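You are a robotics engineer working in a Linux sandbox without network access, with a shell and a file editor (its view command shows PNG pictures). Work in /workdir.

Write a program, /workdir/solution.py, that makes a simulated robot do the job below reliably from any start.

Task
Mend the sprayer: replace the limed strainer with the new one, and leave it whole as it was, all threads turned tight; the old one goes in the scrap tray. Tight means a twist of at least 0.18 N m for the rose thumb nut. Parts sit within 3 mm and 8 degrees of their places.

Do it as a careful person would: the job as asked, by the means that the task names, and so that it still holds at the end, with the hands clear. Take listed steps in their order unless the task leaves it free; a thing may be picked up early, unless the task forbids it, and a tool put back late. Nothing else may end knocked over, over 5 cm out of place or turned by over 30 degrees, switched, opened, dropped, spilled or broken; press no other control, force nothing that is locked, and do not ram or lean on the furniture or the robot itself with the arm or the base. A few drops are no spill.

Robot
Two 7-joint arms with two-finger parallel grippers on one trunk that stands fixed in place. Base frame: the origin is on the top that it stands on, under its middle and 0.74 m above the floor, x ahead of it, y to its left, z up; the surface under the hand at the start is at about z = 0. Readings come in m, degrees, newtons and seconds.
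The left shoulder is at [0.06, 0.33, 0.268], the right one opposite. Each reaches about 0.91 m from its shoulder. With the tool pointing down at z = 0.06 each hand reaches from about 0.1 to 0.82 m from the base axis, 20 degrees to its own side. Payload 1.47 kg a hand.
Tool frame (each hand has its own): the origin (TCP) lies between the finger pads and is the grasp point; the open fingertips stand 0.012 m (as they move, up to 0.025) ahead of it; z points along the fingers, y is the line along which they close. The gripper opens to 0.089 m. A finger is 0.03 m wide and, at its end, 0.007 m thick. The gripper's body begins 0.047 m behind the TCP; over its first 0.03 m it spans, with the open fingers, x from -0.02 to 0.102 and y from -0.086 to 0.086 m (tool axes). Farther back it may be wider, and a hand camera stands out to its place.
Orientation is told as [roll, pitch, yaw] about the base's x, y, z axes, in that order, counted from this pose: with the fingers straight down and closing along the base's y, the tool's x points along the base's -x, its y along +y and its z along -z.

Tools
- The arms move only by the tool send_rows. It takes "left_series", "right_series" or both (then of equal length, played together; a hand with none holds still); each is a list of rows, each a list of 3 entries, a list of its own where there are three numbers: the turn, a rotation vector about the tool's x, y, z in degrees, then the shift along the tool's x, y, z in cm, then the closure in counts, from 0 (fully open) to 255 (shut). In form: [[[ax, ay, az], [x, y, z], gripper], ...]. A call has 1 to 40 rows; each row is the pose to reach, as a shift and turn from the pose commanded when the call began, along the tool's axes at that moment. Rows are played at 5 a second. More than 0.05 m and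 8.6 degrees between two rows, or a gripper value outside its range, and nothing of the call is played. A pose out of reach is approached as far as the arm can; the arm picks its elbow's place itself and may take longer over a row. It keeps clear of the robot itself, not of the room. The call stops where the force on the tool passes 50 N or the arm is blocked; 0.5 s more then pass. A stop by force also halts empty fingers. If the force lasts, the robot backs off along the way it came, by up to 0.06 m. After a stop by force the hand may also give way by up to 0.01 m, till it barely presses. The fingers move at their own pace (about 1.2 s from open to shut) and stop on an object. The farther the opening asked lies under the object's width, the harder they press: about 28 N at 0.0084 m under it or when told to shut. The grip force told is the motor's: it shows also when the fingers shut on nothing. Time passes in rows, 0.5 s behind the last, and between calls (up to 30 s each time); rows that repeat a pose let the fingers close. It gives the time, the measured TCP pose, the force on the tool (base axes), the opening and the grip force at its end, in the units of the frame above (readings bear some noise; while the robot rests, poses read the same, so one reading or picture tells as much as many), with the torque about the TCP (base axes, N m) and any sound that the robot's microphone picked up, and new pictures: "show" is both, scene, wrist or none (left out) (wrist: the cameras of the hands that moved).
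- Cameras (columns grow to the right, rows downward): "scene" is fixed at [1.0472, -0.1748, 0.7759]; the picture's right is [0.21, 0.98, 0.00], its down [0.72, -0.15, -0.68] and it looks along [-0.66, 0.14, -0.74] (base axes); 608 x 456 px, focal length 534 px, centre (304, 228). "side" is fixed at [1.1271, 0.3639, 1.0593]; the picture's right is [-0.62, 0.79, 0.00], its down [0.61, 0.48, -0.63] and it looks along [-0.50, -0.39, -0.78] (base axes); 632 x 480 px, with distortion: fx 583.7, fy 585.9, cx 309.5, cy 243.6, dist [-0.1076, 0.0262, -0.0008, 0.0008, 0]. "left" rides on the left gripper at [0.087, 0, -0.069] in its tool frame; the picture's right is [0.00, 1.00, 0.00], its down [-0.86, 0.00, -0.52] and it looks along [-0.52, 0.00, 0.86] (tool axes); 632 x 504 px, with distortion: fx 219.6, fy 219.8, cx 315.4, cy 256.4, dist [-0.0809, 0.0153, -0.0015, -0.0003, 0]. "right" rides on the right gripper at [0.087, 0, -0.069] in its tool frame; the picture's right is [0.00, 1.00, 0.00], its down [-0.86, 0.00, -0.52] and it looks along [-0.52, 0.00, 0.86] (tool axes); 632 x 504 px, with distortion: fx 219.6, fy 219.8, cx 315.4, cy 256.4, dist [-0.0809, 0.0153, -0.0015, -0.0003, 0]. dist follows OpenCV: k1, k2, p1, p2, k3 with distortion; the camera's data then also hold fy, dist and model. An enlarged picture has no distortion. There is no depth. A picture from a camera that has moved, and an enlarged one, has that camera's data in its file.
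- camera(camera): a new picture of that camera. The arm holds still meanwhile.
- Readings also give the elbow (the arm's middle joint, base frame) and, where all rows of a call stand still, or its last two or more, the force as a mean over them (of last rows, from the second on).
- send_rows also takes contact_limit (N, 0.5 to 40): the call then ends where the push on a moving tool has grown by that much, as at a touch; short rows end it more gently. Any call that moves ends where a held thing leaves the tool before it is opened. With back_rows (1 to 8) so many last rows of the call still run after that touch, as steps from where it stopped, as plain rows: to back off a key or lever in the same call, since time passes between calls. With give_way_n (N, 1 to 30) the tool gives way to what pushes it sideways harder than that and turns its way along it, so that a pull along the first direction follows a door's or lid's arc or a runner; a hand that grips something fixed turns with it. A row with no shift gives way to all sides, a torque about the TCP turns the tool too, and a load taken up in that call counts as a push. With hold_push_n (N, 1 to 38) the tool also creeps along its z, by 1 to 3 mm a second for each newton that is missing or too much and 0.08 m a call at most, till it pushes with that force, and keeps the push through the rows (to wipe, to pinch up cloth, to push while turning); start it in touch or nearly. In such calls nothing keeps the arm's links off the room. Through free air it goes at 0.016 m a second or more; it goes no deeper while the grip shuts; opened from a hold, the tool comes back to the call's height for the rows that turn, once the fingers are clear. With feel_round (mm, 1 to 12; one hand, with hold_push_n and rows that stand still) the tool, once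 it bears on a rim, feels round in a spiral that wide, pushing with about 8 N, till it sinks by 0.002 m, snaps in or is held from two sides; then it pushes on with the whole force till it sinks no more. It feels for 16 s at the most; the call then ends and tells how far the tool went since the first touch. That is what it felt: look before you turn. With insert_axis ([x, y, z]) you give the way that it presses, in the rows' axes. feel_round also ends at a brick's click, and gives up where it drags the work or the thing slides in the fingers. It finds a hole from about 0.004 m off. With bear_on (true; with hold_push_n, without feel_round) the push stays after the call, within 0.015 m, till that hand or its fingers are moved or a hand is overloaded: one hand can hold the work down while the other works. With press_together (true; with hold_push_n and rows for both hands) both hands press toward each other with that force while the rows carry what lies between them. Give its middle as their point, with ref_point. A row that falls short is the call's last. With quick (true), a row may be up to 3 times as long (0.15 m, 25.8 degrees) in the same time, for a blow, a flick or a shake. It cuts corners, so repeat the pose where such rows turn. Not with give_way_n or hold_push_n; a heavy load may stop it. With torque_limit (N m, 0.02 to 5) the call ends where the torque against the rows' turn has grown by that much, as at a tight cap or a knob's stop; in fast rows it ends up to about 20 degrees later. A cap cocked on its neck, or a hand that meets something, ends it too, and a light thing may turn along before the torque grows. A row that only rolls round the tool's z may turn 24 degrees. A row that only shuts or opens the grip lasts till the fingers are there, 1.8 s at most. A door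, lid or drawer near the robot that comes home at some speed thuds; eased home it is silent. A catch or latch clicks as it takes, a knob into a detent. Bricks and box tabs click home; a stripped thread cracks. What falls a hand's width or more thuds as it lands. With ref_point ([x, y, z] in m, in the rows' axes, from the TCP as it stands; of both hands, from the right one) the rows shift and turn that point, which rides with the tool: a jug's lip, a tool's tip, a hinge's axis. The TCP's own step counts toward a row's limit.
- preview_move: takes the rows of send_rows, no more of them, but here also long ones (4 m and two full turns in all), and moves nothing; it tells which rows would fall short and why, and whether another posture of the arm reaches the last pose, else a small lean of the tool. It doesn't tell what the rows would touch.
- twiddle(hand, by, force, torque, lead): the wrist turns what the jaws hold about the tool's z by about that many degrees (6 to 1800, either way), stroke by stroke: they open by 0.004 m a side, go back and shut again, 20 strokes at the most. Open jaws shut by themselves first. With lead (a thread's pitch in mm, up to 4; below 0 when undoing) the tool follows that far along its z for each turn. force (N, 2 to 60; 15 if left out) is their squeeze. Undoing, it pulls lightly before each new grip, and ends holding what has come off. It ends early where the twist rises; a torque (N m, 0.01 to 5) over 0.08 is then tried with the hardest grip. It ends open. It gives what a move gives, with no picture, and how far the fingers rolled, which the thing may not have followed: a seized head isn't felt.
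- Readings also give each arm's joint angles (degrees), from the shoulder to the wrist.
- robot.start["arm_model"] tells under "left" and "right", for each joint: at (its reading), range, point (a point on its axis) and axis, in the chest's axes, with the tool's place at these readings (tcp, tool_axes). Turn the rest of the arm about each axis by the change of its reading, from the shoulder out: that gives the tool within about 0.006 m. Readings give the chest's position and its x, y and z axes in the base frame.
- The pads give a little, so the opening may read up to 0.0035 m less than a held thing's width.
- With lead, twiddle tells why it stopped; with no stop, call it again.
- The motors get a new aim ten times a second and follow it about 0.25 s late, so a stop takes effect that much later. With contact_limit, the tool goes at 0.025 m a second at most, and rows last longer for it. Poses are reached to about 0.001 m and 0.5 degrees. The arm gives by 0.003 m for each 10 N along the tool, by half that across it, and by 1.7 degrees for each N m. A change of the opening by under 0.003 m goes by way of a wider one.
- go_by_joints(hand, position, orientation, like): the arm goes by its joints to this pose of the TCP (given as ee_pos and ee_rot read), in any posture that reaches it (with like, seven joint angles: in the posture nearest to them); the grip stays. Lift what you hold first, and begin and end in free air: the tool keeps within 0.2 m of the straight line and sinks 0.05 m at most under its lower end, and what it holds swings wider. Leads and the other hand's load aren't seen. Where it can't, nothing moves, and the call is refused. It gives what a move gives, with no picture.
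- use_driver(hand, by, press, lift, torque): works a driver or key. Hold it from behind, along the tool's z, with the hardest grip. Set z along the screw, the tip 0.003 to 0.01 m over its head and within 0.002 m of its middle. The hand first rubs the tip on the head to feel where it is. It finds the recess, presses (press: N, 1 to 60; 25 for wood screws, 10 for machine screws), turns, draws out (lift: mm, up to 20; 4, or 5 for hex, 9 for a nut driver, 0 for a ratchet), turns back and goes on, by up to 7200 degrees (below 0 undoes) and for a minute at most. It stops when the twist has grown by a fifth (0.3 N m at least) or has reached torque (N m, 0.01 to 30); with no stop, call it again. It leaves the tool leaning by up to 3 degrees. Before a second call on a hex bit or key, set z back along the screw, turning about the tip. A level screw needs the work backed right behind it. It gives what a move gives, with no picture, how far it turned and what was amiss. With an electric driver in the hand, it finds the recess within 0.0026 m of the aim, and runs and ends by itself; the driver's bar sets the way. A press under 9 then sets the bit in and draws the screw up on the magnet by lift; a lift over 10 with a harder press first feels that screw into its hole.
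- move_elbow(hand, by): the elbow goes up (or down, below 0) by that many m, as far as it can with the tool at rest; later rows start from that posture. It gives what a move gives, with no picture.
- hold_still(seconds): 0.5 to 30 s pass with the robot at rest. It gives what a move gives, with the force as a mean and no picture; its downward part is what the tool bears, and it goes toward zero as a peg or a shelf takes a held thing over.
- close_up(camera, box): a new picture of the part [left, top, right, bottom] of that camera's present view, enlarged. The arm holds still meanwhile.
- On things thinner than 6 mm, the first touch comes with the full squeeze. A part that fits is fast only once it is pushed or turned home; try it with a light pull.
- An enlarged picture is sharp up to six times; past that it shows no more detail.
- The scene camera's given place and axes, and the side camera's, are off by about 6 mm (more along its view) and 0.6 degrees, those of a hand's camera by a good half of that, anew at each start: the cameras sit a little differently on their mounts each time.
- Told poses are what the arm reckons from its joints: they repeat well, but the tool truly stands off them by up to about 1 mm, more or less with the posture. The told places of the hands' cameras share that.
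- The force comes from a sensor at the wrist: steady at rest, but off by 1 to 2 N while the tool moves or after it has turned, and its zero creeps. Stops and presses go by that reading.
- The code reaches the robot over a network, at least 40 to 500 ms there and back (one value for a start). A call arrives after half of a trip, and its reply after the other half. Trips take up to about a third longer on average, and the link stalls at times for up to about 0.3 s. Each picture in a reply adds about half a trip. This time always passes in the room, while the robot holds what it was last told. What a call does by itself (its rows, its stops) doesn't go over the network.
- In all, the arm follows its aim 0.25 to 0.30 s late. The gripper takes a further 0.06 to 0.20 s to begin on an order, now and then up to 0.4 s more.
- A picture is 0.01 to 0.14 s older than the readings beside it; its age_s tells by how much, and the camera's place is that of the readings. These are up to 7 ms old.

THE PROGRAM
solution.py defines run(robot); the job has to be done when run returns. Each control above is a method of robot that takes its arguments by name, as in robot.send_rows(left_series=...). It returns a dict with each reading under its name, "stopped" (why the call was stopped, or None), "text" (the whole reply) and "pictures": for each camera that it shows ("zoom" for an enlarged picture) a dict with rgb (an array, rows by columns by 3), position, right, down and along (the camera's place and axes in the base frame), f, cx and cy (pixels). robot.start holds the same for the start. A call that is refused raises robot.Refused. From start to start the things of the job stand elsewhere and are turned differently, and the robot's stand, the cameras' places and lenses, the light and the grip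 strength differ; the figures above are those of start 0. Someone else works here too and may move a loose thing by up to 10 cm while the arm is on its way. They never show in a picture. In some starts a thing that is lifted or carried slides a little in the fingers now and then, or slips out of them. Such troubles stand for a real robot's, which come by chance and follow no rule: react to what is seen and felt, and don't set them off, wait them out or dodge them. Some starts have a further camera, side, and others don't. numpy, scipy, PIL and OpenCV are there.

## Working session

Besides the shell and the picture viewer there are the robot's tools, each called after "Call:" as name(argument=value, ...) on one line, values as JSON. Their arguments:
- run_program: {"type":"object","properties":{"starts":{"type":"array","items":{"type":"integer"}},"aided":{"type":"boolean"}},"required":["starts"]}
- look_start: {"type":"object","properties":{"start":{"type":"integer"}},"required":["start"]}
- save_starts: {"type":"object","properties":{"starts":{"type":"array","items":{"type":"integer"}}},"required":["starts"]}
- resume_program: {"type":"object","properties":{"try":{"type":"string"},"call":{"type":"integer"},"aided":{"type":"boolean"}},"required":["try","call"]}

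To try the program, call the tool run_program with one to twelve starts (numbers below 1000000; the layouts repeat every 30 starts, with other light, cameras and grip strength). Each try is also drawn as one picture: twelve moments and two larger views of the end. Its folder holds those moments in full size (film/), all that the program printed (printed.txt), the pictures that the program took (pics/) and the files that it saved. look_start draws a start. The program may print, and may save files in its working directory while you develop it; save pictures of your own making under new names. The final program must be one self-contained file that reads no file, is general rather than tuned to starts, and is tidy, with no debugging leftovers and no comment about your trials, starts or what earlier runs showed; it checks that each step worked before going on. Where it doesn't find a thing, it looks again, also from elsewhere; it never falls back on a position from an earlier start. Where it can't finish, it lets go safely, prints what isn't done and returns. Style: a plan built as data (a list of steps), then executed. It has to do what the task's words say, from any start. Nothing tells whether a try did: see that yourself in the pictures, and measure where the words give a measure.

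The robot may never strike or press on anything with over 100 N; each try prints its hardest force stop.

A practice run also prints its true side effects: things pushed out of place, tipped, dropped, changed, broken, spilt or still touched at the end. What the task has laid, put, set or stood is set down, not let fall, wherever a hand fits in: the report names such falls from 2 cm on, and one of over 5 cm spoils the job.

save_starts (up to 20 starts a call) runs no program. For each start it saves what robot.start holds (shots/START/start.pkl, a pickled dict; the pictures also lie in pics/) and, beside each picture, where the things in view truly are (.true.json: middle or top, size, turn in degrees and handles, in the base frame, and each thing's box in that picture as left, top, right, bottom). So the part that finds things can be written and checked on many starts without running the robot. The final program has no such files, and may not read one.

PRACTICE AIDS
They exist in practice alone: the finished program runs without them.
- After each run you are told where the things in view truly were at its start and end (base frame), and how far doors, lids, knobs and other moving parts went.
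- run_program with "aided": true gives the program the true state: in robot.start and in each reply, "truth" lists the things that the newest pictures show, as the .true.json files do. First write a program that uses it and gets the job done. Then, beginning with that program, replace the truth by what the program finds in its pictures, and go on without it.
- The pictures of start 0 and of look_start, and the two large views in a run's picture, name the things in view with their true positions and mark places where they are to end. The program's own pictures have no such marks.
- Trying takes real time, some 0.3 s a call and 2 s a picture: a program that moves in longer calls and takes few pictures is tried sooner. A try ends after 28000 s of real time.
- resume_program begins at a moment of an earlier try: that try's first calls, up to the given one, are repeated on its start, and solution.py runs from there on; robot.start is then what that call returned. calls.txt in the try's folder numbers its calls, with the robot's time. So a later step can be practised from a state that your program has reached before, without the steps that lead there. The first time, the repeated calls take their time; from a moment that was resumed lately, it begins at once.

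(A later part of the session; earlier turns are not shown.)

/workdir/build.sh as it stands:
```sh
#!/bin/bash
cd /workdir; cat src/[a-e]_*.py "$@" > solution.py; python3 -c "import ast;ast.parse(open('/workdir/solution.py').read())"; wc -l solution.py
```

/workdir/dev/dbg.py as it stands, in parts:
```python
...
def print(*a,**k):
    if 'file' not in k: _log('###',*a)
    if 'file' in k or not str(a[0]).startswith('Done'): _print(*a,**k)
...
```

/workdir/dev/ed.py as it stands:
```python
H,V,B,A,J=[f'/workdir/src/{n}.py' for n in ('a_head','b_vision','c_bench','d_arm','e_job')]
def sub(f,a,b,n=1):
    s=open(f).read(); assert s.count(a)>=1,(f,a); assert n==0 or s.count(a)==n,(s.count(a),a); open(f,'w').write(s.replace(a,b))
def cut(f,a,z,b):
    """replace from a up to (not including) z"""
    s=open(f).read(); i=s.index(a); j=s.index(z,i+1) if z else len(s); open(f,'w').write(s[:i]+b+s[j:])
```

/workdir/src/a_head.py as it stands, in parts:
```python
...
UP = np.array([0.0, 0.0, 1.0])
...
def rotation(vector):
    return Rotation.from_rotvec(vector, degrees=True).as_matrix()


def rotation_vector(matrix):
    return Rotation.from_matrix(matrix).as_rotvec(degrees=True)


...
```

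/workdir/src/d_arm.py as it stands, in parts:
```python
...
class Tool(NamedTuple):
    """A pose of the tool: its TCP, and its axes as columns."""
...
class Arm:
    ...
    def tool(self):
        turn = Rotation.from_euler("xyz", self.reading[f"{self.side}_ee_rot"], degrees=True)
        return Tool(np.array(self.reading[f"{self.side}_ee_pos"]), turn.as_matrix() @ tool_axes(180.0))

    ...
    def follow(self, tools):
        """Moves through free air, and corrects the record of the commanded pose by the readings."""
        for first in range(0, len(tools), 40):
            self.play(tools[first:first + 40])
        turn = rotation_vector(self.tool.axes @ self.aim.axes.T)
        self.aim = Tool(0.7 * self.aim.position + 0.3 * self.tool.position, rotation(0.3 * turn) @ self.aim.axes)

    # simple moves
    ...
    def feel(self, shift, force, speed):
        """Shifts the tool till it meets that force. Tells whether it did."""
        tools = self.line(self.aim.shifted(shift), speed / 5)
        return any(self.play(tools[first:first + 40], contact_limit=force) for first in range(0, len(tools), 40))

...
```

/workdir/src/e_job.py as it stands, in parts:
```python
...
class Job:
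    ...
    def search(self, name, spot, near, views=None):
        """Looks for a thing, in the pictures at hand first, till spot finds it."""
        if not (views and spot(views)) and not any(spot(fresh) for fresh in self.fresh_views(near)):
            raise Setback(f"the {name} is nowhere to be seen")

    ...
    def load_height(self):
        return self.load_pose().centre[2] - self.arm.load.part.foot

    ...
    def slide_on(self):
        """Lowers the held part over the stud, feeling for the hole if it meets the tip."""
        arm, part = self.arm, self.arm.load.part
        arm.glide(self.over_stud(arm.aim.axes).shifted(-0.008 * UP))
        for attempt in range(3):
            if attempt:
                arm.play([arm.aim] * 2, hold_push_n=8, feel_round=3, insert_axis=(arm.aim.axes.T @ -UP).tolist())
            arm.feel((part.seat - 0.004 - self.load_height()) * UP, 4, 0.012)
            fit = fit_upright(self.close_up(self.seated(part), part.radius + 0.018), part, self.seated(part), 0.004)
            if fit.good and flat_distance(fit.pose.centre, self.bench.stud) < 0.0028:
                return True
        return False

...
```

Call:
run_program(starts=[60,61,62,63,64,65,66,67,68,69,70,71], aided=true)

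```text
start 60: the program ran to its end; ended at 522 s after 281 calls; force stops 0; side effects: none; picture: runs/021_start60/film.png
truly, at the start (base frame, m): new strainer middle [0.265, 0.057, 0.011], turned 170.0 degrees; spray rose middle [0.4, -0.05, 0.092], turned -90.0 degrees; rose thumb nut middle [0.4, -0.05, 0.116], turned -90.0 degrees; gun scrap top [0.675, -0.04, 0.004], turned -4.0 degrees; leaflet middle [0.544, 0.205, 0.133], turned 13.0 degrees
truly, at the end (base frame, m): new strainer middle [0.4, -0.049, 0.092], turned 163.0 degrees; spray rose middle [0.4, -0.05, 0.092], turned -90.0 degrees; rose thumb nut middle [0.4, -0.05, 0.116], turned 159.0 degrees; limed strainer middle [0.676, -0.036, 0.015], turned 144.0 degrees; gun scrap top [0.675, -0.04, 0.004], turned -4.0 degrees; leaflet middle [0.544, 0.205, 0.133], turned 13.0 degrees; scrap tray middle [0.675, -0.04, 0.014], turned -4.0 degrees
The thumb nut is down on the rose, turned to 0.26 N m.
cpu 24

start 61: the program ran to its end; ended at 445 s after 284 calls; force stops 0; side effects: none; picture: runs/021_start61/film.png
truly, at the start (base frame, m): new strainer middle [0.843, -0.002, 0.011], turned -98.0 degrees; spray rose middle [0.6, 0.05, 0.092], turned 90.0 degrees; rose thumb nut middle [0.6, 0.05, 0.116], turned 90.0 degrees; gun scrap top [0.243, 0.124, 0.004], turned 163.0 degrees; leaflet middle [0.462, -0.145, 0.133], turned 176.0 degrees; scrap tray middle [0.243, 0.124, 0.014], turned 163.0 degrees
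truly, at the end (base frame, m): new strainer middle [0.6, 0.05, 0.092], turned -158.0 degrees; spray rose middle [0.599, 0.05, 0.092], turned 90.0 degrees; rose thumb nut middle [0.6, 0.05, 0.116], turned -11.0 degrees; limed strainer middle [0.244, 0.127, 0.015], turned 49.0 degrees; gun scrap top [0.243, 0.124, 0.004], turned 163.0 degrees; leaflet middle [0.462, -0.145, 0.133], turned 176.0 degrees; scrap tray middle [0.243, 0.124, 0.014], turned 163.0 degrees
The thumb nut is down on the rose, turned to 0.28 N m.
cpu 21

start 62: the program ran to its end; ended at 458 s after 268 calls; force stops 0; side effects: none; picture: runs/021_start62/film.png
truly, at the start (base frame, m): new strainer middle [0.276, -0.047, 0.011], turned 39.0 degrees; spray rose middle [0.4, -0.05, 0.092], turned -90.0 degrees; rose thumb nut middle [0.4, -0.05, 0.116], turned -90.0 degrees; gun scrap top [0.709, -0.055, 0.004], turned -15.0 degrees; leaflet middle [0.354, 0.133, 0.133], turned 5.0 degrees
truly, at the end (base frame, m): new strainer middle [0.4, -0.049, 0.092], turned 24.0 degrees; spray rose middle [0.4, -0.049, 0.092], turned -90.0 degrees; rose thumb nut middle [0.4, -0.05, 0.116], turned 161.0 degrees; limed strainer middle [0.707, -0.055, 0.015], turned 164.0 degrees; gun scrap top [0.709, -0.055, 0.004], turned -15.0 degrees; leaflet middle [0.354, 0.133, 0.133], turned 5.0 degrees; scrap tray middle [0.709, -0.055, 0.014], turned -15.0 degrees
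The thumb nut is down on the rose, turned to 0.27 N m.
cpu 22

start 63: the program ran to its end; ended at 422 s after 279 calls; force stops 0; side effects: none; picture: runs/021_start63/film.png
truly, at the start (base frame, m): new strainer middle [0.725, 0.104, 0.011], turned 160.0 degrees; spray rose middle [0.6, 0.05, 0.092], turned 90.0 degrees; rose thumb nut middle [0.6, 0.05, 0.116], turned 90.0 degrees; gun scrap top [0.303, 0.173, 0.004], turned 156.0 degrees; scrap tray middle [0.303, 0.173, 0.014], turned 156.0 degrees; leaflet middle [0.61, -0.139, 0.133], turned 175.0 degrees
truly, at the end (base frame, m): new strainer middle [0.601, 0.05, 0.092], turned 145.0 degrees; spray rose middle [0.601, 0.05, 0.092], turned 89.0 degrees; rose thumb nut middle [0.6, 0.05, 0.116], turned -13.0 degrees; limed strainer middle [0.306, 0.176, 0.015], turned 41.0 degrees; gun scrap top [0.303, 0.173, 0.004], turned 156.0 degrees; leaflet middle [0.61, -0.139, 0.133], turned 175.0 degrees; scrap tray middle [0.303, 0.173, 0.014], turned 156.0 degrees
The thumb nut is down on the rose, turned to 0.29 N m.
cpu 23

start 64: the program ran to its end; ended at 492 s after 262 calls; force stops 0; side effects: none; picture: runs/021_start64/film.png
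truly, at the start (base frame, m): new strainer middle [0.246, 0.141, 0.011], turned -67.0 degrees; spray rose middle [0.2, 0.05, 0.092], turned -180.0 degrees; rose thumb nut middle [0.2, 0.05, 0.116], turned -180.0 degrees; gun scrap top [0.254, -0.271, 0.004], turned -76.0 degrees; leaflet middle [0.496, 0.051, 0.133], turned -100.0 degrees; scrap tray middle [0.254, -0.271, 0.014], turned -76.0 degrees
truly, at the end (base frame, m): new strainer middle [0.199, 0.05, 0.092], turned -82.0 degrees; spray rose middle [0.201, 0.05, 0.092], turned 180.0 degrees; rose thumb nut middle [0.2, 0.05, 0.116], turned 68.0 degrees; limed strainer middle [0.258, -0.273, 0.015], turned 156.0 degrees; gun scrap top [0.254, -0.271, 0.004], turned -76.0 degrees; leaflet middle [0.496, 0.051, 0.133], turned -100.0 degrees
The thumb nut is down on the rose, turned to 0.30 N m.
cpu 17

start 65: the program ran to its end; ended at 596 s after 362 calls; force stops 0; side effects: none; picture: runs/021_start65/film.png
truly, at the start (base frame, m): new strainer middle [0.582, 0.218, 0.011], turned 144.0 degrees; spray rose middle [0.6, 0.05, 0.092], turned 90.0 degrees; rose thumb nut middle [0.6, 0.05, 0.116], turned 90.0 degrees; gun scrap top [0.291, 0.178, 0.004], turned 167.0 degrees; scrap tray middle [0.291, 0.178, 0.014], turned 167.0 degrees; leaflet middle [0.59, -0.191, 0.133], turned 160.0 degrees
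truly, at the end (base frame, m): new strainer middle [0.6, 0.051, 0.092], turned 129.0 degrees; spray rose middle [0.599, 0.05, 0.092], turned 84.0 degrees; rose thumb nut middle [0.6, 0.05, 0.116], turned -11.0 degrees; limed strainer middle [0.293, 0.182, 0.015], turned 63.0 degrees; gun scrap top [0.291, 0.178, 0.004], turned 167.0 degrees; leaflet middle [0.59, -0.191, 0.133], turned 160.0 degrees; scrap tray middle [0.291, 0.178, 0.014], turned 167.0 degrees
Setback while trying to turn the thumb nut tight: the twist reached only 0.03 N m.
Setback while trying to turn the thumb nut tight: the twist reached only 0.03 N m.
The thumb nut is down on the rose, turned to 0.26 N m.
cpu 18

start 66: the program ran to its end; ended at 526 s after 268 calls; force stops 0; side effects: none; picture: runs/021_start66/film.png
truly, at the start (base frame, m): new strainer middle [0.214, -0.248, 0.011], turned 89.0 degrees; spray rose middle [0.1, -0.15, 0.092], turned 0.0 degrees; rose thumb nut middle [0.1, -0.15, 0.116], turned 0.0 degrees; gun scrap top [0.189, 0.155, 0.004], turned 118.0 degrees; scrap tray middle [0.189, 0.155, 0.014], turned 118.0 degrees
truly, at the end (base frame, m): new strainer middle [0.1, -0.15, 0.092], turned 134.0 degrees; spray rose middle [0.1, -0.149, 0.092], turned -15.0 degrees; rose thumb nut middle [0.1, -0.15, 0.116], turned -107.0 degrees; limed strainer middle [0.183, 0.151, 0.015], turned -2.0 degrees; gun scrap top [0.189, 0.155, 0.004], turned 118.0 degrees; leaflet middle [-0.217, -0.073, 0.133], turned 74.0 degrees; scrap tray middle [0.189, 0.155, 0.014], turned 118.0 degrees
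The thumb nut is down on the rose, turned to 0.27 N m.
cpu 22

start 67: the program ran to its end; ended at 444 s after 259 calls; force stops 0; side effects: none; picture: runs/021_start67/film.png
truly, at the start (base frame, m): new strainer middle [0.69, 0.082, 0.011], turned 128.0 degrees; spray rose middle [0.6, 0.05, 0.092], turned 90.0 degrees; rose thumb nut middle [0.6, 0.05, 0.116], turned 90.0 degrees; gun scrap top [0.274, 0.137, 0.004], turned 177.0 degrees; scrap tray middle [0.274, 0.137, 0.014], turned 177.0 degrees; leaflet middle [0.645, -0.181, 0.133], turned 175.0 degrees
truly, at the end (base frame, m): new strainer middle [0.601, 0.05, 0.092], turned 128.0 degrees; spray rose middle [0.601, 0.05, 0.092], turned 90.0 degrees; rose thumb nut middle [0.6, 0.05, 0.116], turned -13.0 degrees; limed strainer middle [0.274, 0.142, 0.015], turned 76.0 degrees; gun scrap top [0.274, 0.137, 0.004], turned 177.0 degrees; leaflet middle [0.645, -0.181, 0.133], turned 175.0 degrees; scrap tray middle [0.274, 0.137, 0.014], turned 177.0 degrees
The thumb nut is down on the rose, turned to 0.26 N m.
cpu 18

start 68: the program ran to its end; ended at 436 s after 294 calls; force stops 0; side effects: none; picture: runs/021_start68/film.png
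truly, at the start (base frame, m): new strainer middle [0.259, -0.038, 0.011], turned 50.0 degrees; spray rose middle [0.177, -0.106, 0.092], turned -135.0 degrees; rose thumb nut middle [0.177, -0.106, 0.116], turned -135.0 degrees; gun scrap top [0.341, -0.348, 0.004], turned -57.0 degrees; leaflet middle [0.431, 0.018, 0.133], turned -53.0 degrees; scrap tray middle [0.341, -0.348, 0.014], turned -57.0 degrees
truly, at the end (base frame, m): new strainer middle [0.177, -0.105, 0.092], turned 49.0 degrees; spray rose middle [0.177, -0.106, 0.092], turned -132.0 degrees; rose thumb nut middle [0.177, -0.106, 0.116], turned 26.0 degrees; limed strainer middle [0.342, -0.343, 0.015], turned 123.0 degrees; gun scrap top [0.341, -0.348, 0.004], turned -57.0 degrees; leaflet middle [0.431, 0.018, 0.133], turned -53.0 degrees; scrap tray middle [0.341, -0.348, 0.014], turned -57.0 degrees
Setback while trying to put the thumb nut back: the thumb nut left the fingers.
The thumb nut is down on the rose, turned to 0.26 N m.
cpu 20

start 69: the program ran to its end; ended at 670 s after 421 calls; force stops 0; side effects: gun nut on the floor; picture: runs/021_start69/film.png
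truly, at the start (base frame, m): new strainer middle [0.076, -0.089, 0.011], turned -94.0 degrees; spray rose middle [0.25, -0.15, 0.092], turned -180.0 degrees; rose thumb nut middle [0.25, -0.15, 0.116], turned -180.0 degrees; gun scrap top [0.248, -0.446, 0.004], turned -121.0 degrees; scrap tray middle [0.248, -0.446, 0.014], turned -121.0 degrees; leaflet middle [0.543, -0.298, 0.133], turned -69.0 degrees
truly, at the end (base frame, m): new strainer middle [0.076, -0.089, 0.011], turned -94.0 degrees; spray rose middle [0.25, -0.15, 0.092], turned -180.0 degrees; rose thumb nut middle [0.271, 0.552, -0.727], turned 79.0 degrees; gun scrap top [0.248, -0.446, 0.004], turned -121.0 degrees; leaflet middle [0.543, -0.298, 0.133], turned -69.0 degrees; scrap tray middle [0.248, -0.446, 0.014], turned -121.0 degrees
!! 95 heard: thud
Setback while trying to undo the thumb nut and lay it aside: the thumb nut left the fingers.
!! 96 heard: thud, thud, thud
Setback while trying to undo the thumb nut and lay it aside: the hand cannot get at the thumb nut.
Setback while trying to undo the thumb nut and lay it aside: the hand cannot get at the thumb nut.
Setback while trying to undo the thumb nut and lay it aside: the hand cannot get at the thumb nut.
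Setback while trying to undo the thumb nut and lay it aside: the hand cannot get at the thumb nut.
Setback while trying to undo the thumb nut and lay it aside: the hand cannot get at the thumb nut.
Setback while trying to undo the thumb nut and lay it aside: the hand cannot get at the thumb nut.
Setback while trying to undo the thumb nut and lay it aside: the hand cannot get at the thumb nut.
Not done: undo the thumb nut and lay it aside; lift the rose off and lay it aside; put the limed strainer in the scrap tray; put the new strainer on the stud; put the rose back; put the thumb nut back; run the thumb nut down its thread; turn the thumb nut tight.
cpu 314

start 70: the program ran to its end; ended at 548 s after 280 calls; force stops 0; side effects: none; picture: runs/021_start70/film.png
truly, at the start (base frame, m): new strainer middle [0.664, 0.224, 0.011], turned 55.0 degrees; spray rose middle [0.5, 0.05, 0.092], turned 90.0 degrees; rose thumb nut middle [0.5, 0.05, 0.116], turned 90.0 degrees; gun scrap top [0.183, 0.131, 0.004], turned -180.0 degrees; leaflet middle [0.574, -0.139, 0.133], turned -168.0 degrees; scrap tray middle [0.183, 0.131, 0.014], turned -180.0 degrees
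truly, at the end (base frame, m): spray rose middle [0.5, 0.051, 0.092], turned 90.0 degrees; rose thumb nut middle [0.5, 0.05, 0.116], turned -30.0 degrees; limed strainer middle [0.183, 0.132, 0.015], turned 63.0 degrees; gun scrap top [0.183, 0.131, 0.004], turned -180.0 degrees; leaflet middle [0.574, -0.139, 0.133], turned -168.0 degrees
The thumb nut is down on the rose, turned to 0.28 N m.
cpu 21

start 71: the program ran to its end; ended at 469 s after 264 calls; force stops 0; side effects: none; picture: runs/021_start71/film.png
truly, at the start (base frame, m): new strainer middle [0.706, 0.039, 0.011], turned -180.0 degrees; spray rose middle [0.6, 0.05, 0.092], turned 90.0 degrees; rose thumb nut middle [0.6, 0.05, 0.116], turned 90.0 degrees; gun scrap top [0.25, -0.049, 0.004], turned 150.0 degrees; leaflet middle [0.636, -0.143, 0.133], turned 169.0 degrees; scrap tray middle [0.25, -0.049, 0.014], turned 150.0 degrees
truly, at the end (base frame, m): new strainer middle [0.601, 0.05, 0.092], turned 167.0 degrees; spray rose middle [0.599, 0.05, 0.092], turned 87.0 degrees; rose thumb nut middle [0.6, 0.05, 0.116], turned -13.0 degrees; limed strainer middle [0.252, -0.044, 0.015], turned 56.0 degrees; gun scrap top [0.25, -0.049, 0.004], turned 150.0 degrees; leaflet middle [0.636, -0.143, 0.133], turned 169.0 degrees
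The thumb nut is down on the rose, turned to 0.27 N m.
cpu 18
```

```bash
cd /workdir && W=170 ./lg 021_start69 84 100; echo; grep -n '###' runs/021_start65/log.txt | cut -c1-120 | sed -n 9,14p; python3 - <<'E'
import re,glob
# all drops seen in whole tries
for d in sorted(glob.glob('/workdir/runs/0*')):
    if d[-11:] in('015_start33','016_start33','017_start33','018_start33'): continue
    try: L=open(d+'/log.txt').read().split('\n')
    except: continue
    for i,l in enumerate(L):
        m=re.search(r'trying to (.*): the (.*) left the fingers',l)
        if m:
            nm={'rose':'spray rose','thumb nut':'rose thumb nut'}.get(m[2],m[2])
            g=lambda ls:[re.search(nm+r"': \((\[[^]]*\], \w+)",x)[1] for x in ls if 'TRUTH' in x and nm+"'" in x]
            n=int(l[1:].split()[0])
            b=g([x for x in L[:i] if x.startswith('[') and int(x[1:].split()[0])<n]); a=g(L[max(i-3,0):i+12])
            print(d[-11:],m[1][:18],'|',b[-1:],'->',a[-1:])
E
```

```text
[84 148.6] r 1 [.2498 -.1501 .1422] [.0 -.3 -1.2] F [-.2 -.1 .1] Mz .01 w .0256 25.1
[85 152.2] r 13 [.2497 -.1489 .1427] [-.2 -.1 88.5] F [1.4 .6 .4] Mz .0 w .0355 .2
[86 156.1] r 13 [.2505 -.15 .1431] [.3 .1 -1.2] F [.8 -1.1 -.3] Mz .0 w .0256 25.2
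[86 156.1] TRUTH {rose thumb nut: ([.25 -.15 .123] 1 92.0)}
[87 157.7] r 5 contact=5 [.25 -.1497 .1489] [.4 .1 -1.4] F [-.1 .1 -.3] Mz -.01 w .0256 24.4
[87 157.7] TRUTH {rose thumb nut: ([.249 -.15 .128] 1 92.0)}
[88 159.3] r 5 contact=10 [.2496 -.1499 .1709] [.3 .1 -1.4] F [-.1 .1 -.5] Mz .0 w .0256 24.4
[88 159.3] TRUTH {rose thumb nut: ([.249 -.15 .15] 1 92.0)}
[89 160.5] r hold [.2497 -.15 .1708] [.3 .1 -1.4] F [.0 .1 -.4] Mz .0 w .0256 25.5
[90 160.5] TRUTH {limed strainer: ([.25 -.15 .092] 0 180.0)}
[90 160.5] fit_held right thumb nut -> Fit([ .2501 -.1499 .1513] [ 0. -.01 1. ] e=.46 c=.80) .2s
[90 160.5] inspect_load -> True ([-.0005 -0. .0195] [-.0016 -0. -1. ]) .3s
[93 160.5] spot_tray -> True (.239 -.445 59.0) 1.9s
[95 165.6] r 12 [.2526 -.0481 .145] [-.3 .1 10.9] F [-.9 .0 -.3] Mz .01 w .0157 .1 heard: thud stopped in row 9 (right hand): the held thing left the tool; the commanded 
[95 165.6] TRUTH {rose thumb nut: ([.455 .398 .013] 90 71.0)}
[95 165.6] ### Setback while trying to undo the thumb nut and lay it aside: the thumb nut left the fingers.
[96 167.0] r 1 [.2538 -.0491 .145] [-.3 .1 10.5] F [-.3 -.3 -.1] Mz .0 w .0424 .0 heard: thud thud thud
[96 167.0] TRUTH {rose thumb nut: ([.389 -.754 -.721] 78 88.0)}
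[97 168.0] r 2 [.2545 -.0502 .1682] [-.2 .1 10.5] F [-.3 .0 -.2] Mz .02 w .0424 .0
[97 168.0] TRUTH {rose thumb nut: ([.054 -.835 -.726] 67 -22.0)}
[98 169.2] r hold [.2546 -.0501 .168] [-.3 .1 10.5] F [-.1 .0 -.1] Mz .02 w .0424 .1
[98 169.2] TRUTH {rose thumb nut: ([.092 -.464 -.727] 90 -99.0)}
[99 169.2] TRUTH {rose thumb nut: ([.096 -.438 -.727] 90 -99.0)}
[100 169.2] TRUTH {rose thumb nut: ([.102 -.401 -.727] 90 81.0)}

297:[218 376.6] ### Done: put the thumb nut back.
334:[243 455.5] ### Done: run the thumb nut down its thread.
403:[282 503.9] ### Setback while trying to turn the thumb nut tight: the twist reached only 0.03 N m.
472:[321 547.1] ### Setback while trying to turn the thumb nut tight: the twist reached only 0.03 N m.
541:[360 593.0] ### The thumb nut is down on the rose, turned to 0.26 N m.
542:[360 593.0] ### Done: turn the thumb nut tight.
008_start16 put the thumb nut  | ['[0.38, -0.071, 0.008], 0'] -> ['[0.397, -0.082, 0.013], 90']
/008_start3 lift the rose off  | ['[0.6, 0.05, 0.092], 0'] -> ['[0.599, 0.05, 0.092], 0']
010_start17 put the limed stra | ['[0.247, 0.177, 0.154], 0'] -> ['[0.279, -0.084, 0.011], 0']
/010_start6 put the new strain | ['[0.335, -0.241, 0.011], 0'] -> ['[0.335, -0.241, 0.011], 0']
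012_start19 lift the rose off  | ['[0.177, -0.105, 0.159], 0'] -> ['[0.121, 0.046, 0.017], 0']
013_start12 undo the thumb nut | ['[0.5, -0.05, 0.15], 0'] -> ['[0.498, -0.186, 0.008], 0']
014_start31 lift the rose off  | ['[0.6, 0.05, 0.092], 0'] -> ['[0.6, 0.049, 0.092], 0']
014_start31 lift the rose off  | ['[0.6, 0.049, 0.16], 0'] -> ['[0.521, 0.163, 0.017], 0']
014_start31 put the rose back | ['[0.44, 0.211, 0.046], 0'] -> ['[0.509, 0.153, 0.017], 0']
014_start33 undo the thumb nut | ['[0.6, 0.049, 0.15], 0'] -> ['[0.837, -0.014, 0.013], 90']
014_start34 lift the rose off  | ['[0.2, 0.05, 0.092], 0'] -> ['[0.2, 0.049, 0.092], 0']
020_start44 undo the thumb nut | ['[0.25, -0.15, 0.152], 0'] -> ['[0.25, -0.029, 0.008], 0']
020_start44 put the thumb nut  | ['[0.25, -0.029, 0.038], 0'] -> ['[0.24, -0.088, 0.011], 167']
021_start68 put the thumb nut  | ['[0.157, 0.035, 0.038], 0'] -> ['[0.157, 0.034, 0.008], 0']
021_start69 undo the thumb nut | ['[0.249, -0.15, 0.15], 1'] -> ['[0.118, -0.305, -0.727], 90']
```

```bash
cd /workdir && W=150 ./lg 021_start65 219 250 | grep -v 'fit_\|hold'; echo; grep -n '###' runs/021_start66/log.txt | sed -n 4,9p | cut -c1-80;  W=150 ./lg 021_start66 90 190 | grep 'spray rose\|hover'
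```

```text
[220 381.3] l 15 [.6033 .0553 .1614] [-.4 .0 152.8] F [-.2 -.2 -.3] Mz .02 w .0428 .0
[222 382.7] nut_height -> .1139 .1s
[223 385.1] l 5 contact=4 [.6022 .054 .1392] [-.4 .0 152.9] F [.0 .4 .2] Mz .0 w .0428 .1
[224 387.8] l 7 [.602 .0541 .139] [.1 .4 -72.0] F [-.1 -.3 -.1] Mz -.03 w .0355 .0
[225 392.8] l 13 torque_=.1 [.5981 .0494 .1387] [.2 .3 17.6] F [-8.2 -2.6 2.6] Mz -.01 w .0248 16.0
[225 392.8] TRUTH {rose thumb nut: ([.6 .05 .121] 0 95.0)}
[226 397.0] l 13 [.6025 .0538 .1373] [.3 .4 -72.0] F [.0 -.1 .7] Mz .0 w .036 .0
[227 402.0] l 13 torque_=.1 [.5985 .0497 .1361] [.2 .2 17.7] F [-3.5 -3.9 -.4] Mz -.01 w .0248 15.8
[227 402.0] TRUTH {rose thumb nut: ([.6 .05 .121] 0 -175.0)}
[228 406.3] l 13 [.603 .0547 .1371] [.1 .3 -71.7] F [-.1 -.1 -.2] Mz .0 w .036 .0
[228 406.3] TRUTH {rose thumb nut: ([.6 .05 .121] 0 -173.0)}
[229 411.5] l 13 torque_=.1 [.5982 .0494 .136] [.3 .1 17.5] F [-7.1 -2.8 1.5] Mz -.02 w .0248 15.6
[229 411.5] TRUTH {rose thumb nut: ([.6 .05 .12] 0 -84.0)}
[230 415.6] l 13 [.6021 .0538 .1363] [.1 .4 -72.0] F [.2 -.1 -.1] Mz .01 w .036 .0
[231 420.7] l 13 torque_=.1 [.5979 .0493 .1346] [.3 .3 17.8] F [-7.5 -3.2 .8] Mz -.02 w .0248 15.8
[231 420.7] TRUTH {rose thumb nut: ([.6 .05 .119] 0 5.0)}
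[232 424.7] l 13 [.6025 .0542 .1353] [.1 .4 -71.8] F [-.4 -.2 .3] Mz .0 w .036 .1
[233 430.6] l 13 torque_=.1 [.5979 .0493 .134] [.3 .2 17.6] F [-7.3 -2.9 1.7] Mz -.02 w .0248 17.0
[233 430.6] TRUTH {rose thumb nut: ([.6 .05 .118] 0 94.0)}
[234 434.9] l 13 [.6026 .0541 .134] [.2 .4 -71.8] F [.0 .3 -.2] Mz .0 w .036 .0
[234 434.9] TRUTH {rose thumb nut: ([.6 .05 .118] 0 96.0)}
[235 439.5] l 13 torque_=.1 [.5983 .0494 .1331] [.2 .1 17.6] F [-6.6 -3.4 .0] Mz .0 w .0248 15.9
[235 439.5] TRUTH {spray rose: ([.6 .051 .092] 0 88.0) rose thumb nut: ([.6 .05 .118] 0 -175.0)}
[236 443.9] l 13 [.6027 .0539 .1336] [.1 .3 -71.8] F [-.1 .2 .2] Mz .0 w .036 .2
[237 446.6] l 13 torque_=.1 [.6026 .0505 .1332] [-.2 .4 -170.7] F [.2 -.3 -.3] Mz .04 w .0248 15.7 TORQ6
[237 446.6] TRUTH {spray rose: ([.599 .05 .092] 0 86.0) rose thumb nut: ([.6 .05 .117] 0 86.0)}
[238 449.0] l 6 [.603 .0515 .133] [.3 .0 -71.9] F [.2 .3 -.2] Mz -.01 w .036 .0
[239 451.5] l 13 torque_=.1 [.5995 .049 .1331] [.1 .0 -119.6] F [.2 -.3 .2] Mz .02 w .0248 16.3 TORQ4
[239 451.5] TRUTH {spray rose: ([.599 .05 .092] 0 84.0) rose thumb nut: ([.6 .05 .117] 0 43.0)}
[240 452.9] l 1 [.5994 .049 .1331] [.1 .0 -119.6] F [.1 .3 .2] Mz .02 w .0428 .1
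[241 454.2] l 2 [.5997 .0504 .1648] [.1 .0 -119.6] F [-.3 .3 .0] Mz .02 w .0428 .1
[243 455.5] nut_height -> .1086 .1s
[243 455.5] ### Done: run the thumb nut down its thread.
[245 459.5] l 12 [.5996 .0494 .165] [.0 .0 152.4] F [.0 .6 .3] Mz .03 w .0428 .0
[247 460.9] nut_height -> .1088 .1s
[248 463.6] l 7 contact=4 [.6001 .0502 .1374] [.0 .0 152.6] F [.2 -.1 .3] Mz .0 w .0428 .1
[249 466.3] l 7 [.6001 .0508 .137] [-.1 -.2 -72.2] F [-.1 -.1 -.1] Mz -.03 w .036 .0

119:[93 192.9] ### Done: undo the thumb nut and lay it aside.
150:[119 235.5] ### Done: lift the rose off and lay it aside.
184:[143 277.2] ### Done: put the limed strainer in the scrap tray.
221:[171 324.1] ### Done: put the new strainer on the stud.
254:[193 363.6] ### Done: put the rose back.
287:[216 399.2] ### Done: put the thumb nut back.
[95 196.7] hover_for rose -> (1.2099 212.5098 15 .075 ) .0s
[101 209.2] TRUTH {spray rose: ([.1 -.15 .159] 0 .0)}
[108 219.5] TRUTH {spray rose: ([.26 -.03 .062] 0 -21.0)}
[112 225.5] TRUTH {spray rose: ([.26 -.03 .03] 0 -21.0)}
[113 228.4] TRUTH {spray rose: ([.26 -.03 .017] 0 -21.0)}
[121 240.4] hover_for limed strainer -> (1.2069 212.5098 15 .0417 ) .0s
[146 285.5] hover_for new strainer -> (.4025 162.8897 15 .0417 ) .0s
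[151 290.7] hover_for new strainer -> (.3202 162.995 15 .0417 ) .0s
[173 328.1] hover_for rose -> (.0122 191.3649 15 .075 ) .0s
[179 339.7] TRUTH {spray rose: ([.26 -.03 .047] 0 -21.0)}
[180 341.2] TRUTH {spray rose: ([.26 -.03 .046] 0 -21.0)}
[183 346.8] TRUTH {spray rose: ([.099 -.15 .158] 1 -15.0)}
[186 350.3] TRUTH {spray rose: ([.099 -.15 .151] 1 -15.0)}
[187 356.7] TRUTH {spray rose: ([.099 -.15 .092] 1 -15.0)}
[190 360.5] TRUTH {spray rose: ([.1 -.149 .092] 0 -15.0)}
```

```bash
cd /workdir && W=330 ./lg 021_start65 203 220 | grep -v 'hold \['; cat > dev/t_aim.py <<'E'
E
```

```text
[204 344.1] l 15 [.6005 .0494 .1686] [-.2 .1 -96.2] F [-.3 -.2 -.1] Mz .0 w .0248 24.0
[204 344.1] TRUTH {rose thumb nut: ([.6 .049 .149] 0 8.0)}
[205 345.5] TRUTH {rose thumb nut: ([.6 .05 .149] 0 8.0)}
[206 345.5] fit_held left thumb nut -> Fit([.6007 .0504 .1511] [ 0. -0. 1.] e=.40 c=.80) .2s
[206 345.5] inspect_load -> True ([.0005 .0002 .0178] [-.0017 -0. -1. ]) .2s
[207 347.1] l 1 [.6003 .0502 .1616] [-.1 .0 -96.2] F [-.4 .1 -.4] Mz .01 w .0248 24.1
[207 347.1] TRUTH {rose thumb nut: ([.6 .05 .141] 0 8.0)}
[208 349.6] l 10 contact=4 [.6 .0497 .1473] [-.1 .0 -96.2] F [-.1 .6 -.3] Mz .01 w .0248 24.5 STOP9
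[208 349.6] TRUTH {rose thumb nut: ([.6 .049 .127] 0 8.0)}
[210 351.0] fit_upright left thumb nut -> Fit([.5998 .045 .1249] [0. 0. 1.] e=.25 c=.80) .1s
[211 369.3] l 2 hold_pu=8 feel_ro=3 [.6002 .0504 .1402] [-.4 -.9 -97.7] F [-11.9 -4.1 10.2] Mz .02 w .0244 23.6 the left tool went since the first touch: [.0002 .0004 -.0019]
[211 369.3] TRUTH {rose thumb nut: ([.6 .05 .122] 0 7.0)}
[212 370.4] l 1 contact=4 [.6002 .0504 .1402] [-.5 -.9 -97.7] F [-13.5 -3.6 11.8] Mz .02 w .0244 23.9
[214 371.7] fit_upright left thumb nut -> Fit([.6001 .0512 .1249] [0. 0. 1.] e=.27 c=.73) .1s
[214 371.7] slide_on -> True .2s
[215 374.0] l 1 [.6001 .0504 .1402] [-.4 -1.0 -97.7] F [-.2 .2 -.1] Mz .0 w .0428 .0
[216 375.3] l 2 [.6047 .0571 .1612] [-.2 -.3 -97.2] F [-.1 -.2 -.4] Mz .0 w .0428 .1
[218 376.6] fit_upright left thumb nut -> Fit([.6003 .0509 .1249] [0. 0. 1.] e=.44 c=.96) .1s
[218 376.6] is_on_stud thumb nut -> True [.6001 .0502 0. ] .1s
[218 376.6] ### Done: put the thumb nut back.
[220 381.3] l 15 [.6033 .0553 .1614] [-.4 .0 152.8] F [-.2 -.2 -.3] Mz .02 w .0428 .0
```

```bash
cd /workdir && for d in runs/01[2349]_* runs/02*; do grep -H 'feel_ro' $d/log.txt | sed -e 's/runs.//; s/.log.txt//; s/ q \[[^]]*\]//; s/hold_pu=8 feel_ro=3//; s/the [a-z]* tool went since the first touch//; s/stopped in row 2 ([a-z]* hand)//; s/, / /g; s/0\././g' | cut -c1-215; done
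```

```text
012_start14:[168 291.1]   r 2  [.2501 -.1501 .1097] [.2 .3 -136.6] F [.1 -.3 .5] Mz .01 w .024 24.5 : [-.0007 -.0011 -.0389] : it sank and bears again or is held from two sides; the commanded pose is now the measure
012_start19:[189 323.5]   l 2  [.1763 -.1061 .1092] [-.2 -.1 74.9] F [.5 -.4 .6] Mz -.02 w .0233 22.1 : [-.0008 .0013 -.0392] : it sank and bears again or is held from two sides; the commanded pose is now the measur
012_start8:[156 284.6]   r 2  [.1779 -.1072 .1094] [-.2 1.1 -73.1] F [-1.2 .2 .3] Mz .0 w .0237 24.4 : [.0011 -.0013 -.0002] : it sank and bears again or is held from two sides; the commanded pose is now the measure
012_start8:[206 361.5]   r 2  [.1768 -.1069 .1417] [.4 .6 -72.9] F [.7 .7 .6] Mz .01 w .0248 23.3 : [.0005 -.003 -.0071] : it sank and bears again or is held from two sides; the commanded pose is now the measured on
012_start9:[162 297.5]   r 2  [.2503 -.1503 .1098] [.0 .3 -151.3] F [.3 -.2 .7] Mz .01 w .0232 23.5 : [-.0011 -.0011 -.0388] : it sank and bears again or is held from two sides; the commanded pose is now the measure
013_start11:[163 258.8]   l 2  [.6005 .0507 .1097] [-.1 .4 -72.4] F [-.7 -.2 .8] Mz -.01 w .0236 22.4 : [.0011 -.0002 -.0003] : it sank and bears again or is held from two sides; the commanded pose is now the measur
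013_start12:[178 351.5]   r 2  [.5006 -.0498 .1099] [.0 -.2 -72.4] F [-.1 -.2 .2] Mz -.01 w .0235 22.7 : [.0003 -.0012 -.0391] : it sank and bears again or is held from two sides; the commanded pose is now the measu
013_start18:[163 256.5]   r 2  [.3999 -.0507 .1103] [.2 .6 -35.2] F [-.2 .0 .7] Mz -.01 w .0232 24.3 : [.0007 -.0014 .0] : it sank and bears again or is held from two sides; the commanded pose is now the measured on
014_start31:[224 362.8]   l 2  [.6005 .0489 .1101] [-.1 -.1 152.7] F [-.4 -.1 1.1] Mz .0 w .0239 25.2 : [-.0009 .0001 -.0389] : it sank and bears again or is held from two sides; the commanded pose is now the measur
014_start34:[177 254.2]   l 2  [.201 .0502 .1104] [.0 .0 176.7] F [-.3 .2 .8] Mz .01 w .0236 24.2 : [-.001 .0014 -.0389] : it sank and bears again or is held from two sides; the commanded pose is now the measured on
014_start34:[203 302.5]   l 2  [.2004 .0501 .105] [.1 .0 176.2] F [-5.1 -7.5 4.3] Mz .04 w .0576 27.8 : [.0001 .0004 -.0004]
014_start35:[204 292.1]   l 2  [.5993 .0475 .1417] [.4 .1 -102.4] F [.3 -.1 .5] Mz .0 w .0244 23.6 : [-.0019 -.0016 -.0071] : it sank and bears again or is held from two sides; the commanded pose is now the measured
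014_start6:[183 284.6]   r 2  [.1058 -.1472 .107] [.7 16.4 31.8] F [-12.4 5.1 2.1] Mz -.01 w .0569 25.3 : [.0014 -.001 -.0005]
019_start36:[208 318.0]   r 2  [.101 -.1503 .1422] [.2 .1 -12.5] F [-.2 -.4 .6] Mz .0 w .0248 25.0 : [.0 -.0002 -.0003] : it sank and bears again or is held from two sides; the commanded pose is now the measured one
019_start37:[163 317.3]   l 2  [.5988 .0497 .1091] [1.1 .2 -116.7] F [.8 -.7 .5] Mz -.01 w .0239 26.4 : [-.0018 .001 -.0001] : it sank and bears again or is held from two sides; the commanded pose is now the measure
019_start38:[163 259.2]   r 2  [.1764 -.1052 .1102] [.1 -.3 -72.3] F [-.1 -.2 1.0] Mz .0 w .0235 26.0 : [-.0005 -.0013 -.0386] : it sank and bears again or is held from two sides; the commanded pose is now the measu
019_start38:[212 324.9]   r 2  [.1771 -.1059 .1424] [.0 .3 -72.5] F [.2 .1 .7] Mz .01 w .0248 25.1 : [.0 -.0015 -.006] : it sank and bears again or is held from two sides; the commanded pose is now the measured one
019_start39:[170 306.2]   r 2  [.2514 -.1491 .1104] [-.1 -.2 -151.7] F [-.5 -.4 .5] Mz -.01 w .023 24.9 : [-.0013 -.0007 -.0386] : it sank and bears again or is held from two sides; the commanded pose is now the mea
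019_start39:[196 347.8]   r 2  [.2504 -.15 .1056] [.0 -.1 -136.5] F [-.4 -.3 1.3] Mz .02 w .058 27.9 : [-.001 -.0007 -.0153] : it sank and bears again or is held from two sides; the commanded pose is now the measure
020_start36:[222 325.2]   r 2  [.1 -.1503 .1412] [-.5 -.6 32.3] F [.5 .1 .3] Mz .0 w .0248 23.3 : [-.0005 -.0002 -.0006] : it sank and bears again or is held from two sides; the commanded pose is now the measured on
020_start42:[166 334.7]   r 2  [.4996 -.0496 .1101] [.2 .1 -87.5] F [.3 .0 .8] Mz -.01 w .0237 24.9 : [-.0007 -.0005 -.0385] : it sank and bears again or is held from two sides; the commanded pose is now the measure
020_start42:[192 388.9]   r 2  [.4996 -.0502 .1055] [-.2 .1 -87.6] F [.9 .8 .5] Mz -.02 w .058 28.0 : [-.0008 -.0015 -.0035] : it sank and bears again or is held from two sides; the commanded pose is now the measure
020_start43:[175 267.4]   r 2  [.2502 -.1006 .1145] [.1 .4 -129.9] F [.2 -.2 .2] Mz .0 w .0235 25.2 : [-.0006 -.0005 -.0387] : it sank and bears again or is held from two sides; the commanded pose is now the measure
020_start43:[202 303.6]   r 2  [.25 -.1006 .1054] [.0 .5 -129.5] F [-.5 -.9 1.7] Mz .02 w .0576 27.9 : [-.0008 -.0005 -.0151] : it sank and bears again or is held from two sides; the commanded pose is now the measur
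020_start44:[191 345.9]   r 2  [.2504 -.1509 .1097] [.0 .3 -46.4] F [-.5 .4 .5] Mz .01 w .0239 26.1 : [.0011 -.0013 -.0001] : it sank and bears again or is held from two sides; the commanded pose is now the measured
020_start44:[346 587.4]   r 2  [.2495 -.1504 .142] [.3 .3 -1.0] F [.1 1.0 .3] Mz -.01 w .0247 25.3 : [.0 -.0002 -.0003] : it sank and bears again or is held from two sides; the commanded pose is now the measured one
020_start45:[193 302.2]   l 2  [.6013 .0507 .1095] [.2 -.2 -162.4] F [-.3 -.1 .6] Mz .01 w .0232 25.6 : [-.0001 .0003 -.024] : it sank and bears again or is held from two sides; the commanded pose is now the measure
020_start45:[223 357.5]   l 2  [.6006 .0517 .1062] [.2 .1 -162.4] F [5.1 -4.8 2.4] Mz .03 w .0578 26.9 : [-.001 .0009 -.001]
020_start45:[227 377.8]   l 2  [.601 .0516 .1058] [.0 .0 -164.8] F [.0 -1.7 8.0] Mz .06 w .0578 26.3 : [.0001 .0002 -.0003]
020_start45:[253 412.6]   l 2  [.5993 .0504 .1423] [.2 .3 -161.8] F [.9 -1.0 .2] Mz .0 w .0243 24.2 : [-.0014 .0 -.0064] : it sank and bears again or is held from two sides; the commanded pose is now the measured on
020_start46:[168 281.5]   r 2  [.5013 -.0496 .1109] [.0 -.3 -147.6] F [-.4 -.3 .6] Mz .0 w .0236 24.8 : [-.0009 -.0011 -.0391] : it sank and bears again or is held from two sides; the commanded pose is now the measu
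020_start47:[234 387.8]   l 2  [.2474 .1761 .1057] [.0 .1 -129.1] F [-.4 .4 .8] Mz -.01 w .0567 27.5 : [-.0013 .0 -.015] : it sank and bears again or is held from two sides; the commanded pose is now the measured on
020_start47:[260 426.1]   l 2  [.2479 .1766 .1426] [.2 -.2 -129.1] F [.6 -.6 .7] Mz .0 w .0257 25.9 : [-.0003 .0009 -.0055] : it sank and bears again or is held from two sides; the commanded pose is now the measured
020_start49:[200 351.9]   l 2  [.1759 -.1065 .1059] [.1 -.4 9.5] F [1.9 1.0 7.1] Mz -.1 w .0581 27.6 : [-.0003 .0 -.0003]
021_start60:[175 322.7]   r 2  [.3995 -.0504 .11] [.1 -.1 -11.3] F [.0 .0 .7] Mz .0 w .024 24.9 : [-.0006 -.0006 -.0388] : it sank and bears again or is held from two sides; the commanded pose is now the measured on
021_start60:[201 367.0]   r 2  [.4002 -.0499 .1054] [.0 -.2 -11.6] F [-.3 -.2 .6] Mz -.01 w .0581 28.3 : [-.0006 -.0006 -.0151] : it sank and bears again or is held from two sides; the commanded pose is now the meas
021_start62:[166 282.0]   r 2  [.4003 -.0502 .1099] [.1 .8 -52.2] F [.2 .0 .3] Mz .0 w .023 24.5 : [.0009 -.0013 -.0388] : it sank and bears again or is held from two sides; the commanded pose is now the measured on
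021_start64:[209 374.9]   l 2  [.2001 .05 .1413] [.3 .2 -136.0] F [-.2 .0 .6] Mz .01 w .0248 23.7 : [-.0001 .0001 -.0009] : it sank and bears again or is held from two sides; the commanded pose is now the measured o
021_start65:[211 369.3]   l 2  [.6002 .0504 .1402] [-.4 -.9 -97.7] F [-11.9 -4.1 1.2] Mz .02 w .0244 23.6 : [.0002 .0004 -.0019]
021_start68:[164 249.0]   r 2  [.1769 -.1059 .1094] [.0 .0 -92.9] F [-.3 -.2 .4] Mz .0 w .0237 25.7 : [-.0011 -.0017 -.0396] : it sank and bears again or is held from two sides; the commanded pose is now the measure
021_start70:[167 329.7]   l 2  [.5003 .0504 .1093] [-.5 -.2 -85.2] F [-.5 -.4 .9] Mz .0 w .0236 24.9 : [.0014 -.0002 -.0002] : it sank and bears again or is held from two sides; the commanded pose is now the measure
021_start71:[167 29.3]   l 2  [.6009 .0504 .109] [-.4 -.5 -84.2] F [-.6 .3 .6] Mz .01 w .0236 24.9 : [.0013 -.0002 -.0004] : it sank and bears again or is held from two sides; the commanded pose is now the measured 
```

```bash
cd /workdir && python3 - <<'E'
exec(open('dev/ed.py').read())
sub(A,'''        turn = rotation_vector(self.tool.axes @ self.aim.axes.T)
        self.aim = Tool(0.7 * self.aim.position + 0.3 * self.tool.position, rotation(0.3 * turn) @ self.aim.axes)
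''','''        shift = trusted(self.tool.position - self.aim.position, 0.0007)
        turn = trusted(rotation_vector(self.tool.axes @ self.aim.axes.T), 0.4)
        self.aim = Tool(self.aim.position + shift, rotation(turn) @ self.aim.axes)
''')
sub(A,'''        """Moves through free air, and corrects the record of the commanded pose by the readings."""
''','''        """Moves through free air, and corrects the record of the commanded pose by the readings."""
        def trusted(difference, noise):
            return difference * max(0.3, 1 - noise ** 2 / (difference @ difference + 1e-12) * 2)

''')
sub(J,'''            arm.feel((part.seat - 0.004 - self.load_height()) * UP, 4, 0.012)
''','''            arm.feel((part.seat - 0.004 - self.load_height()) * UP, 4, 0.012)
            if abs(self.load_height() - part.seat) < 0.0018:
                return True
''')
E
for r in 020_start45:221,228 020_start49:197,203; do W=170 ./lg ${r%:*} $(echo ${r#*:} | tr , ' ') | grep -v 'hold \['; done; grep -B8 feel_ro runs/020_start49/log.txt | grep inspect
```

```text
[222 339.1] fit_upright left rose -> Fit([.5945 .0467 .0916] [0. 0. 1.] e=.16 c=.94) .1s
[223 357.5] l 2 hold_pu=8 feel_ro=3 [.6006 .0517 .1062] [.2 .1 -162.4] F [5.1 -4.8 2.4] Mz .03 w .0578 26.9 the left tool went since the first touch: [-.001 .0009 -.001]
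[223 357.5] TRUTH {spray rose: ([.6 .051 .092] 0 90.0)}
[224 359.0] l 2 contact=4 [.6007 .0516 .1062] [.1 .0 -162.4] F [.2 -.7 .8] Mz .0 w .0578 26.7 STOP2
[226 360.2] fit_upright left rose -> Fit([.602 .0521 .0916] [0. 0. 1.] e=.25 c=.88) .1s
[227 377.8] l 2 hold_pu=8 feel_ro=3 [.601 .0516 .1058] [.0 .0 -164.8] F [.0 -1.7 8.0] Mz .06 w .0578 26.3 the left tool went since the first touch: [.0001 .0002 -.0003]
[227 377.8] TRUTH {spray rose: ([.6 .051 .092] 0 88.0)}
[228 379.0] l 1 contact=4 [.6008 .0516 .1059] [.1 .1 -164.2] F [2.0 -1.9 .1] Mz .01 w .0578 27.2 STOP1
[228 379.0] TRUTH {spray rose: ([.6 .051 .092] 0 89.0)}
[197 331.8] l 26 contact=4 [.176 -.1065 .1209] [.1 -.6 89.8] F [.6 .7 -1.0] Mz .0 w .0581 27.4 STOP21
[197 331.8] TRUTH {spray rose: ([.176 -.107 .106] 0 -135.0)}
[199 333.1] fit_upright left rose -> Fit([ .1768 -.1061 .0916] [0. 0. 1.] e=.16 c=.64) .1s
[200 351.9] l 2 hold_pu=8 feel_ro=3 [.1759 -.1065 .1059] [.1 -.4 90.5] F [1.9 1.0 7.1] Mz -.1 w .0581 27.6 the left tool went since the first touch: [-.0003 .0 -.0003]
[200 351.9] TRUTH {spray rose: ([.176 -.107 .092] 0 -134.0)}
[201 353.3] l 2 contact=4 [.1758 -.106 .1059] [.0 -.4 90.7] F [2.8 .0 .7] Mz -.01 w .0581 27.0 STOP2
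[201 353.3] TRUTH {spray rose: ([.176 -.106 .092] 0 -134.0)}
[203 354.6] fit_upright left rose -> Fit([ .1761 -.1053 .0916] [0. 0. 1.] e=.34 c=.95) .1s
[203 354.6] slide_on -> True .2s
[195 325.3] inspect_load -> True ([-0.0005 -0.0004  0.0156] [-0.007  0.    -1.   ]) 0.2s
```

```bash
cd /workdir && python3 - <<'E'
exec(open('dev/ed.py').read())
sub(A,"difference * max(0.3, 1 - noise ** 2 / (difference @ difference + 1e-12) * 2)","difference * np.interp(np.linalg.norm(difference), (noise, 3 * noise), (0.3, 1))")
sub(A,"self.aim.position, 0.0007)","self.aim.position, 0.001)")
sub(A,"self.aim.axes.T), 0.4)","self.aim.axes.T), 0.5)")
E
./build.sh dev/dbg.py
```

```text
2002 solution.py
```

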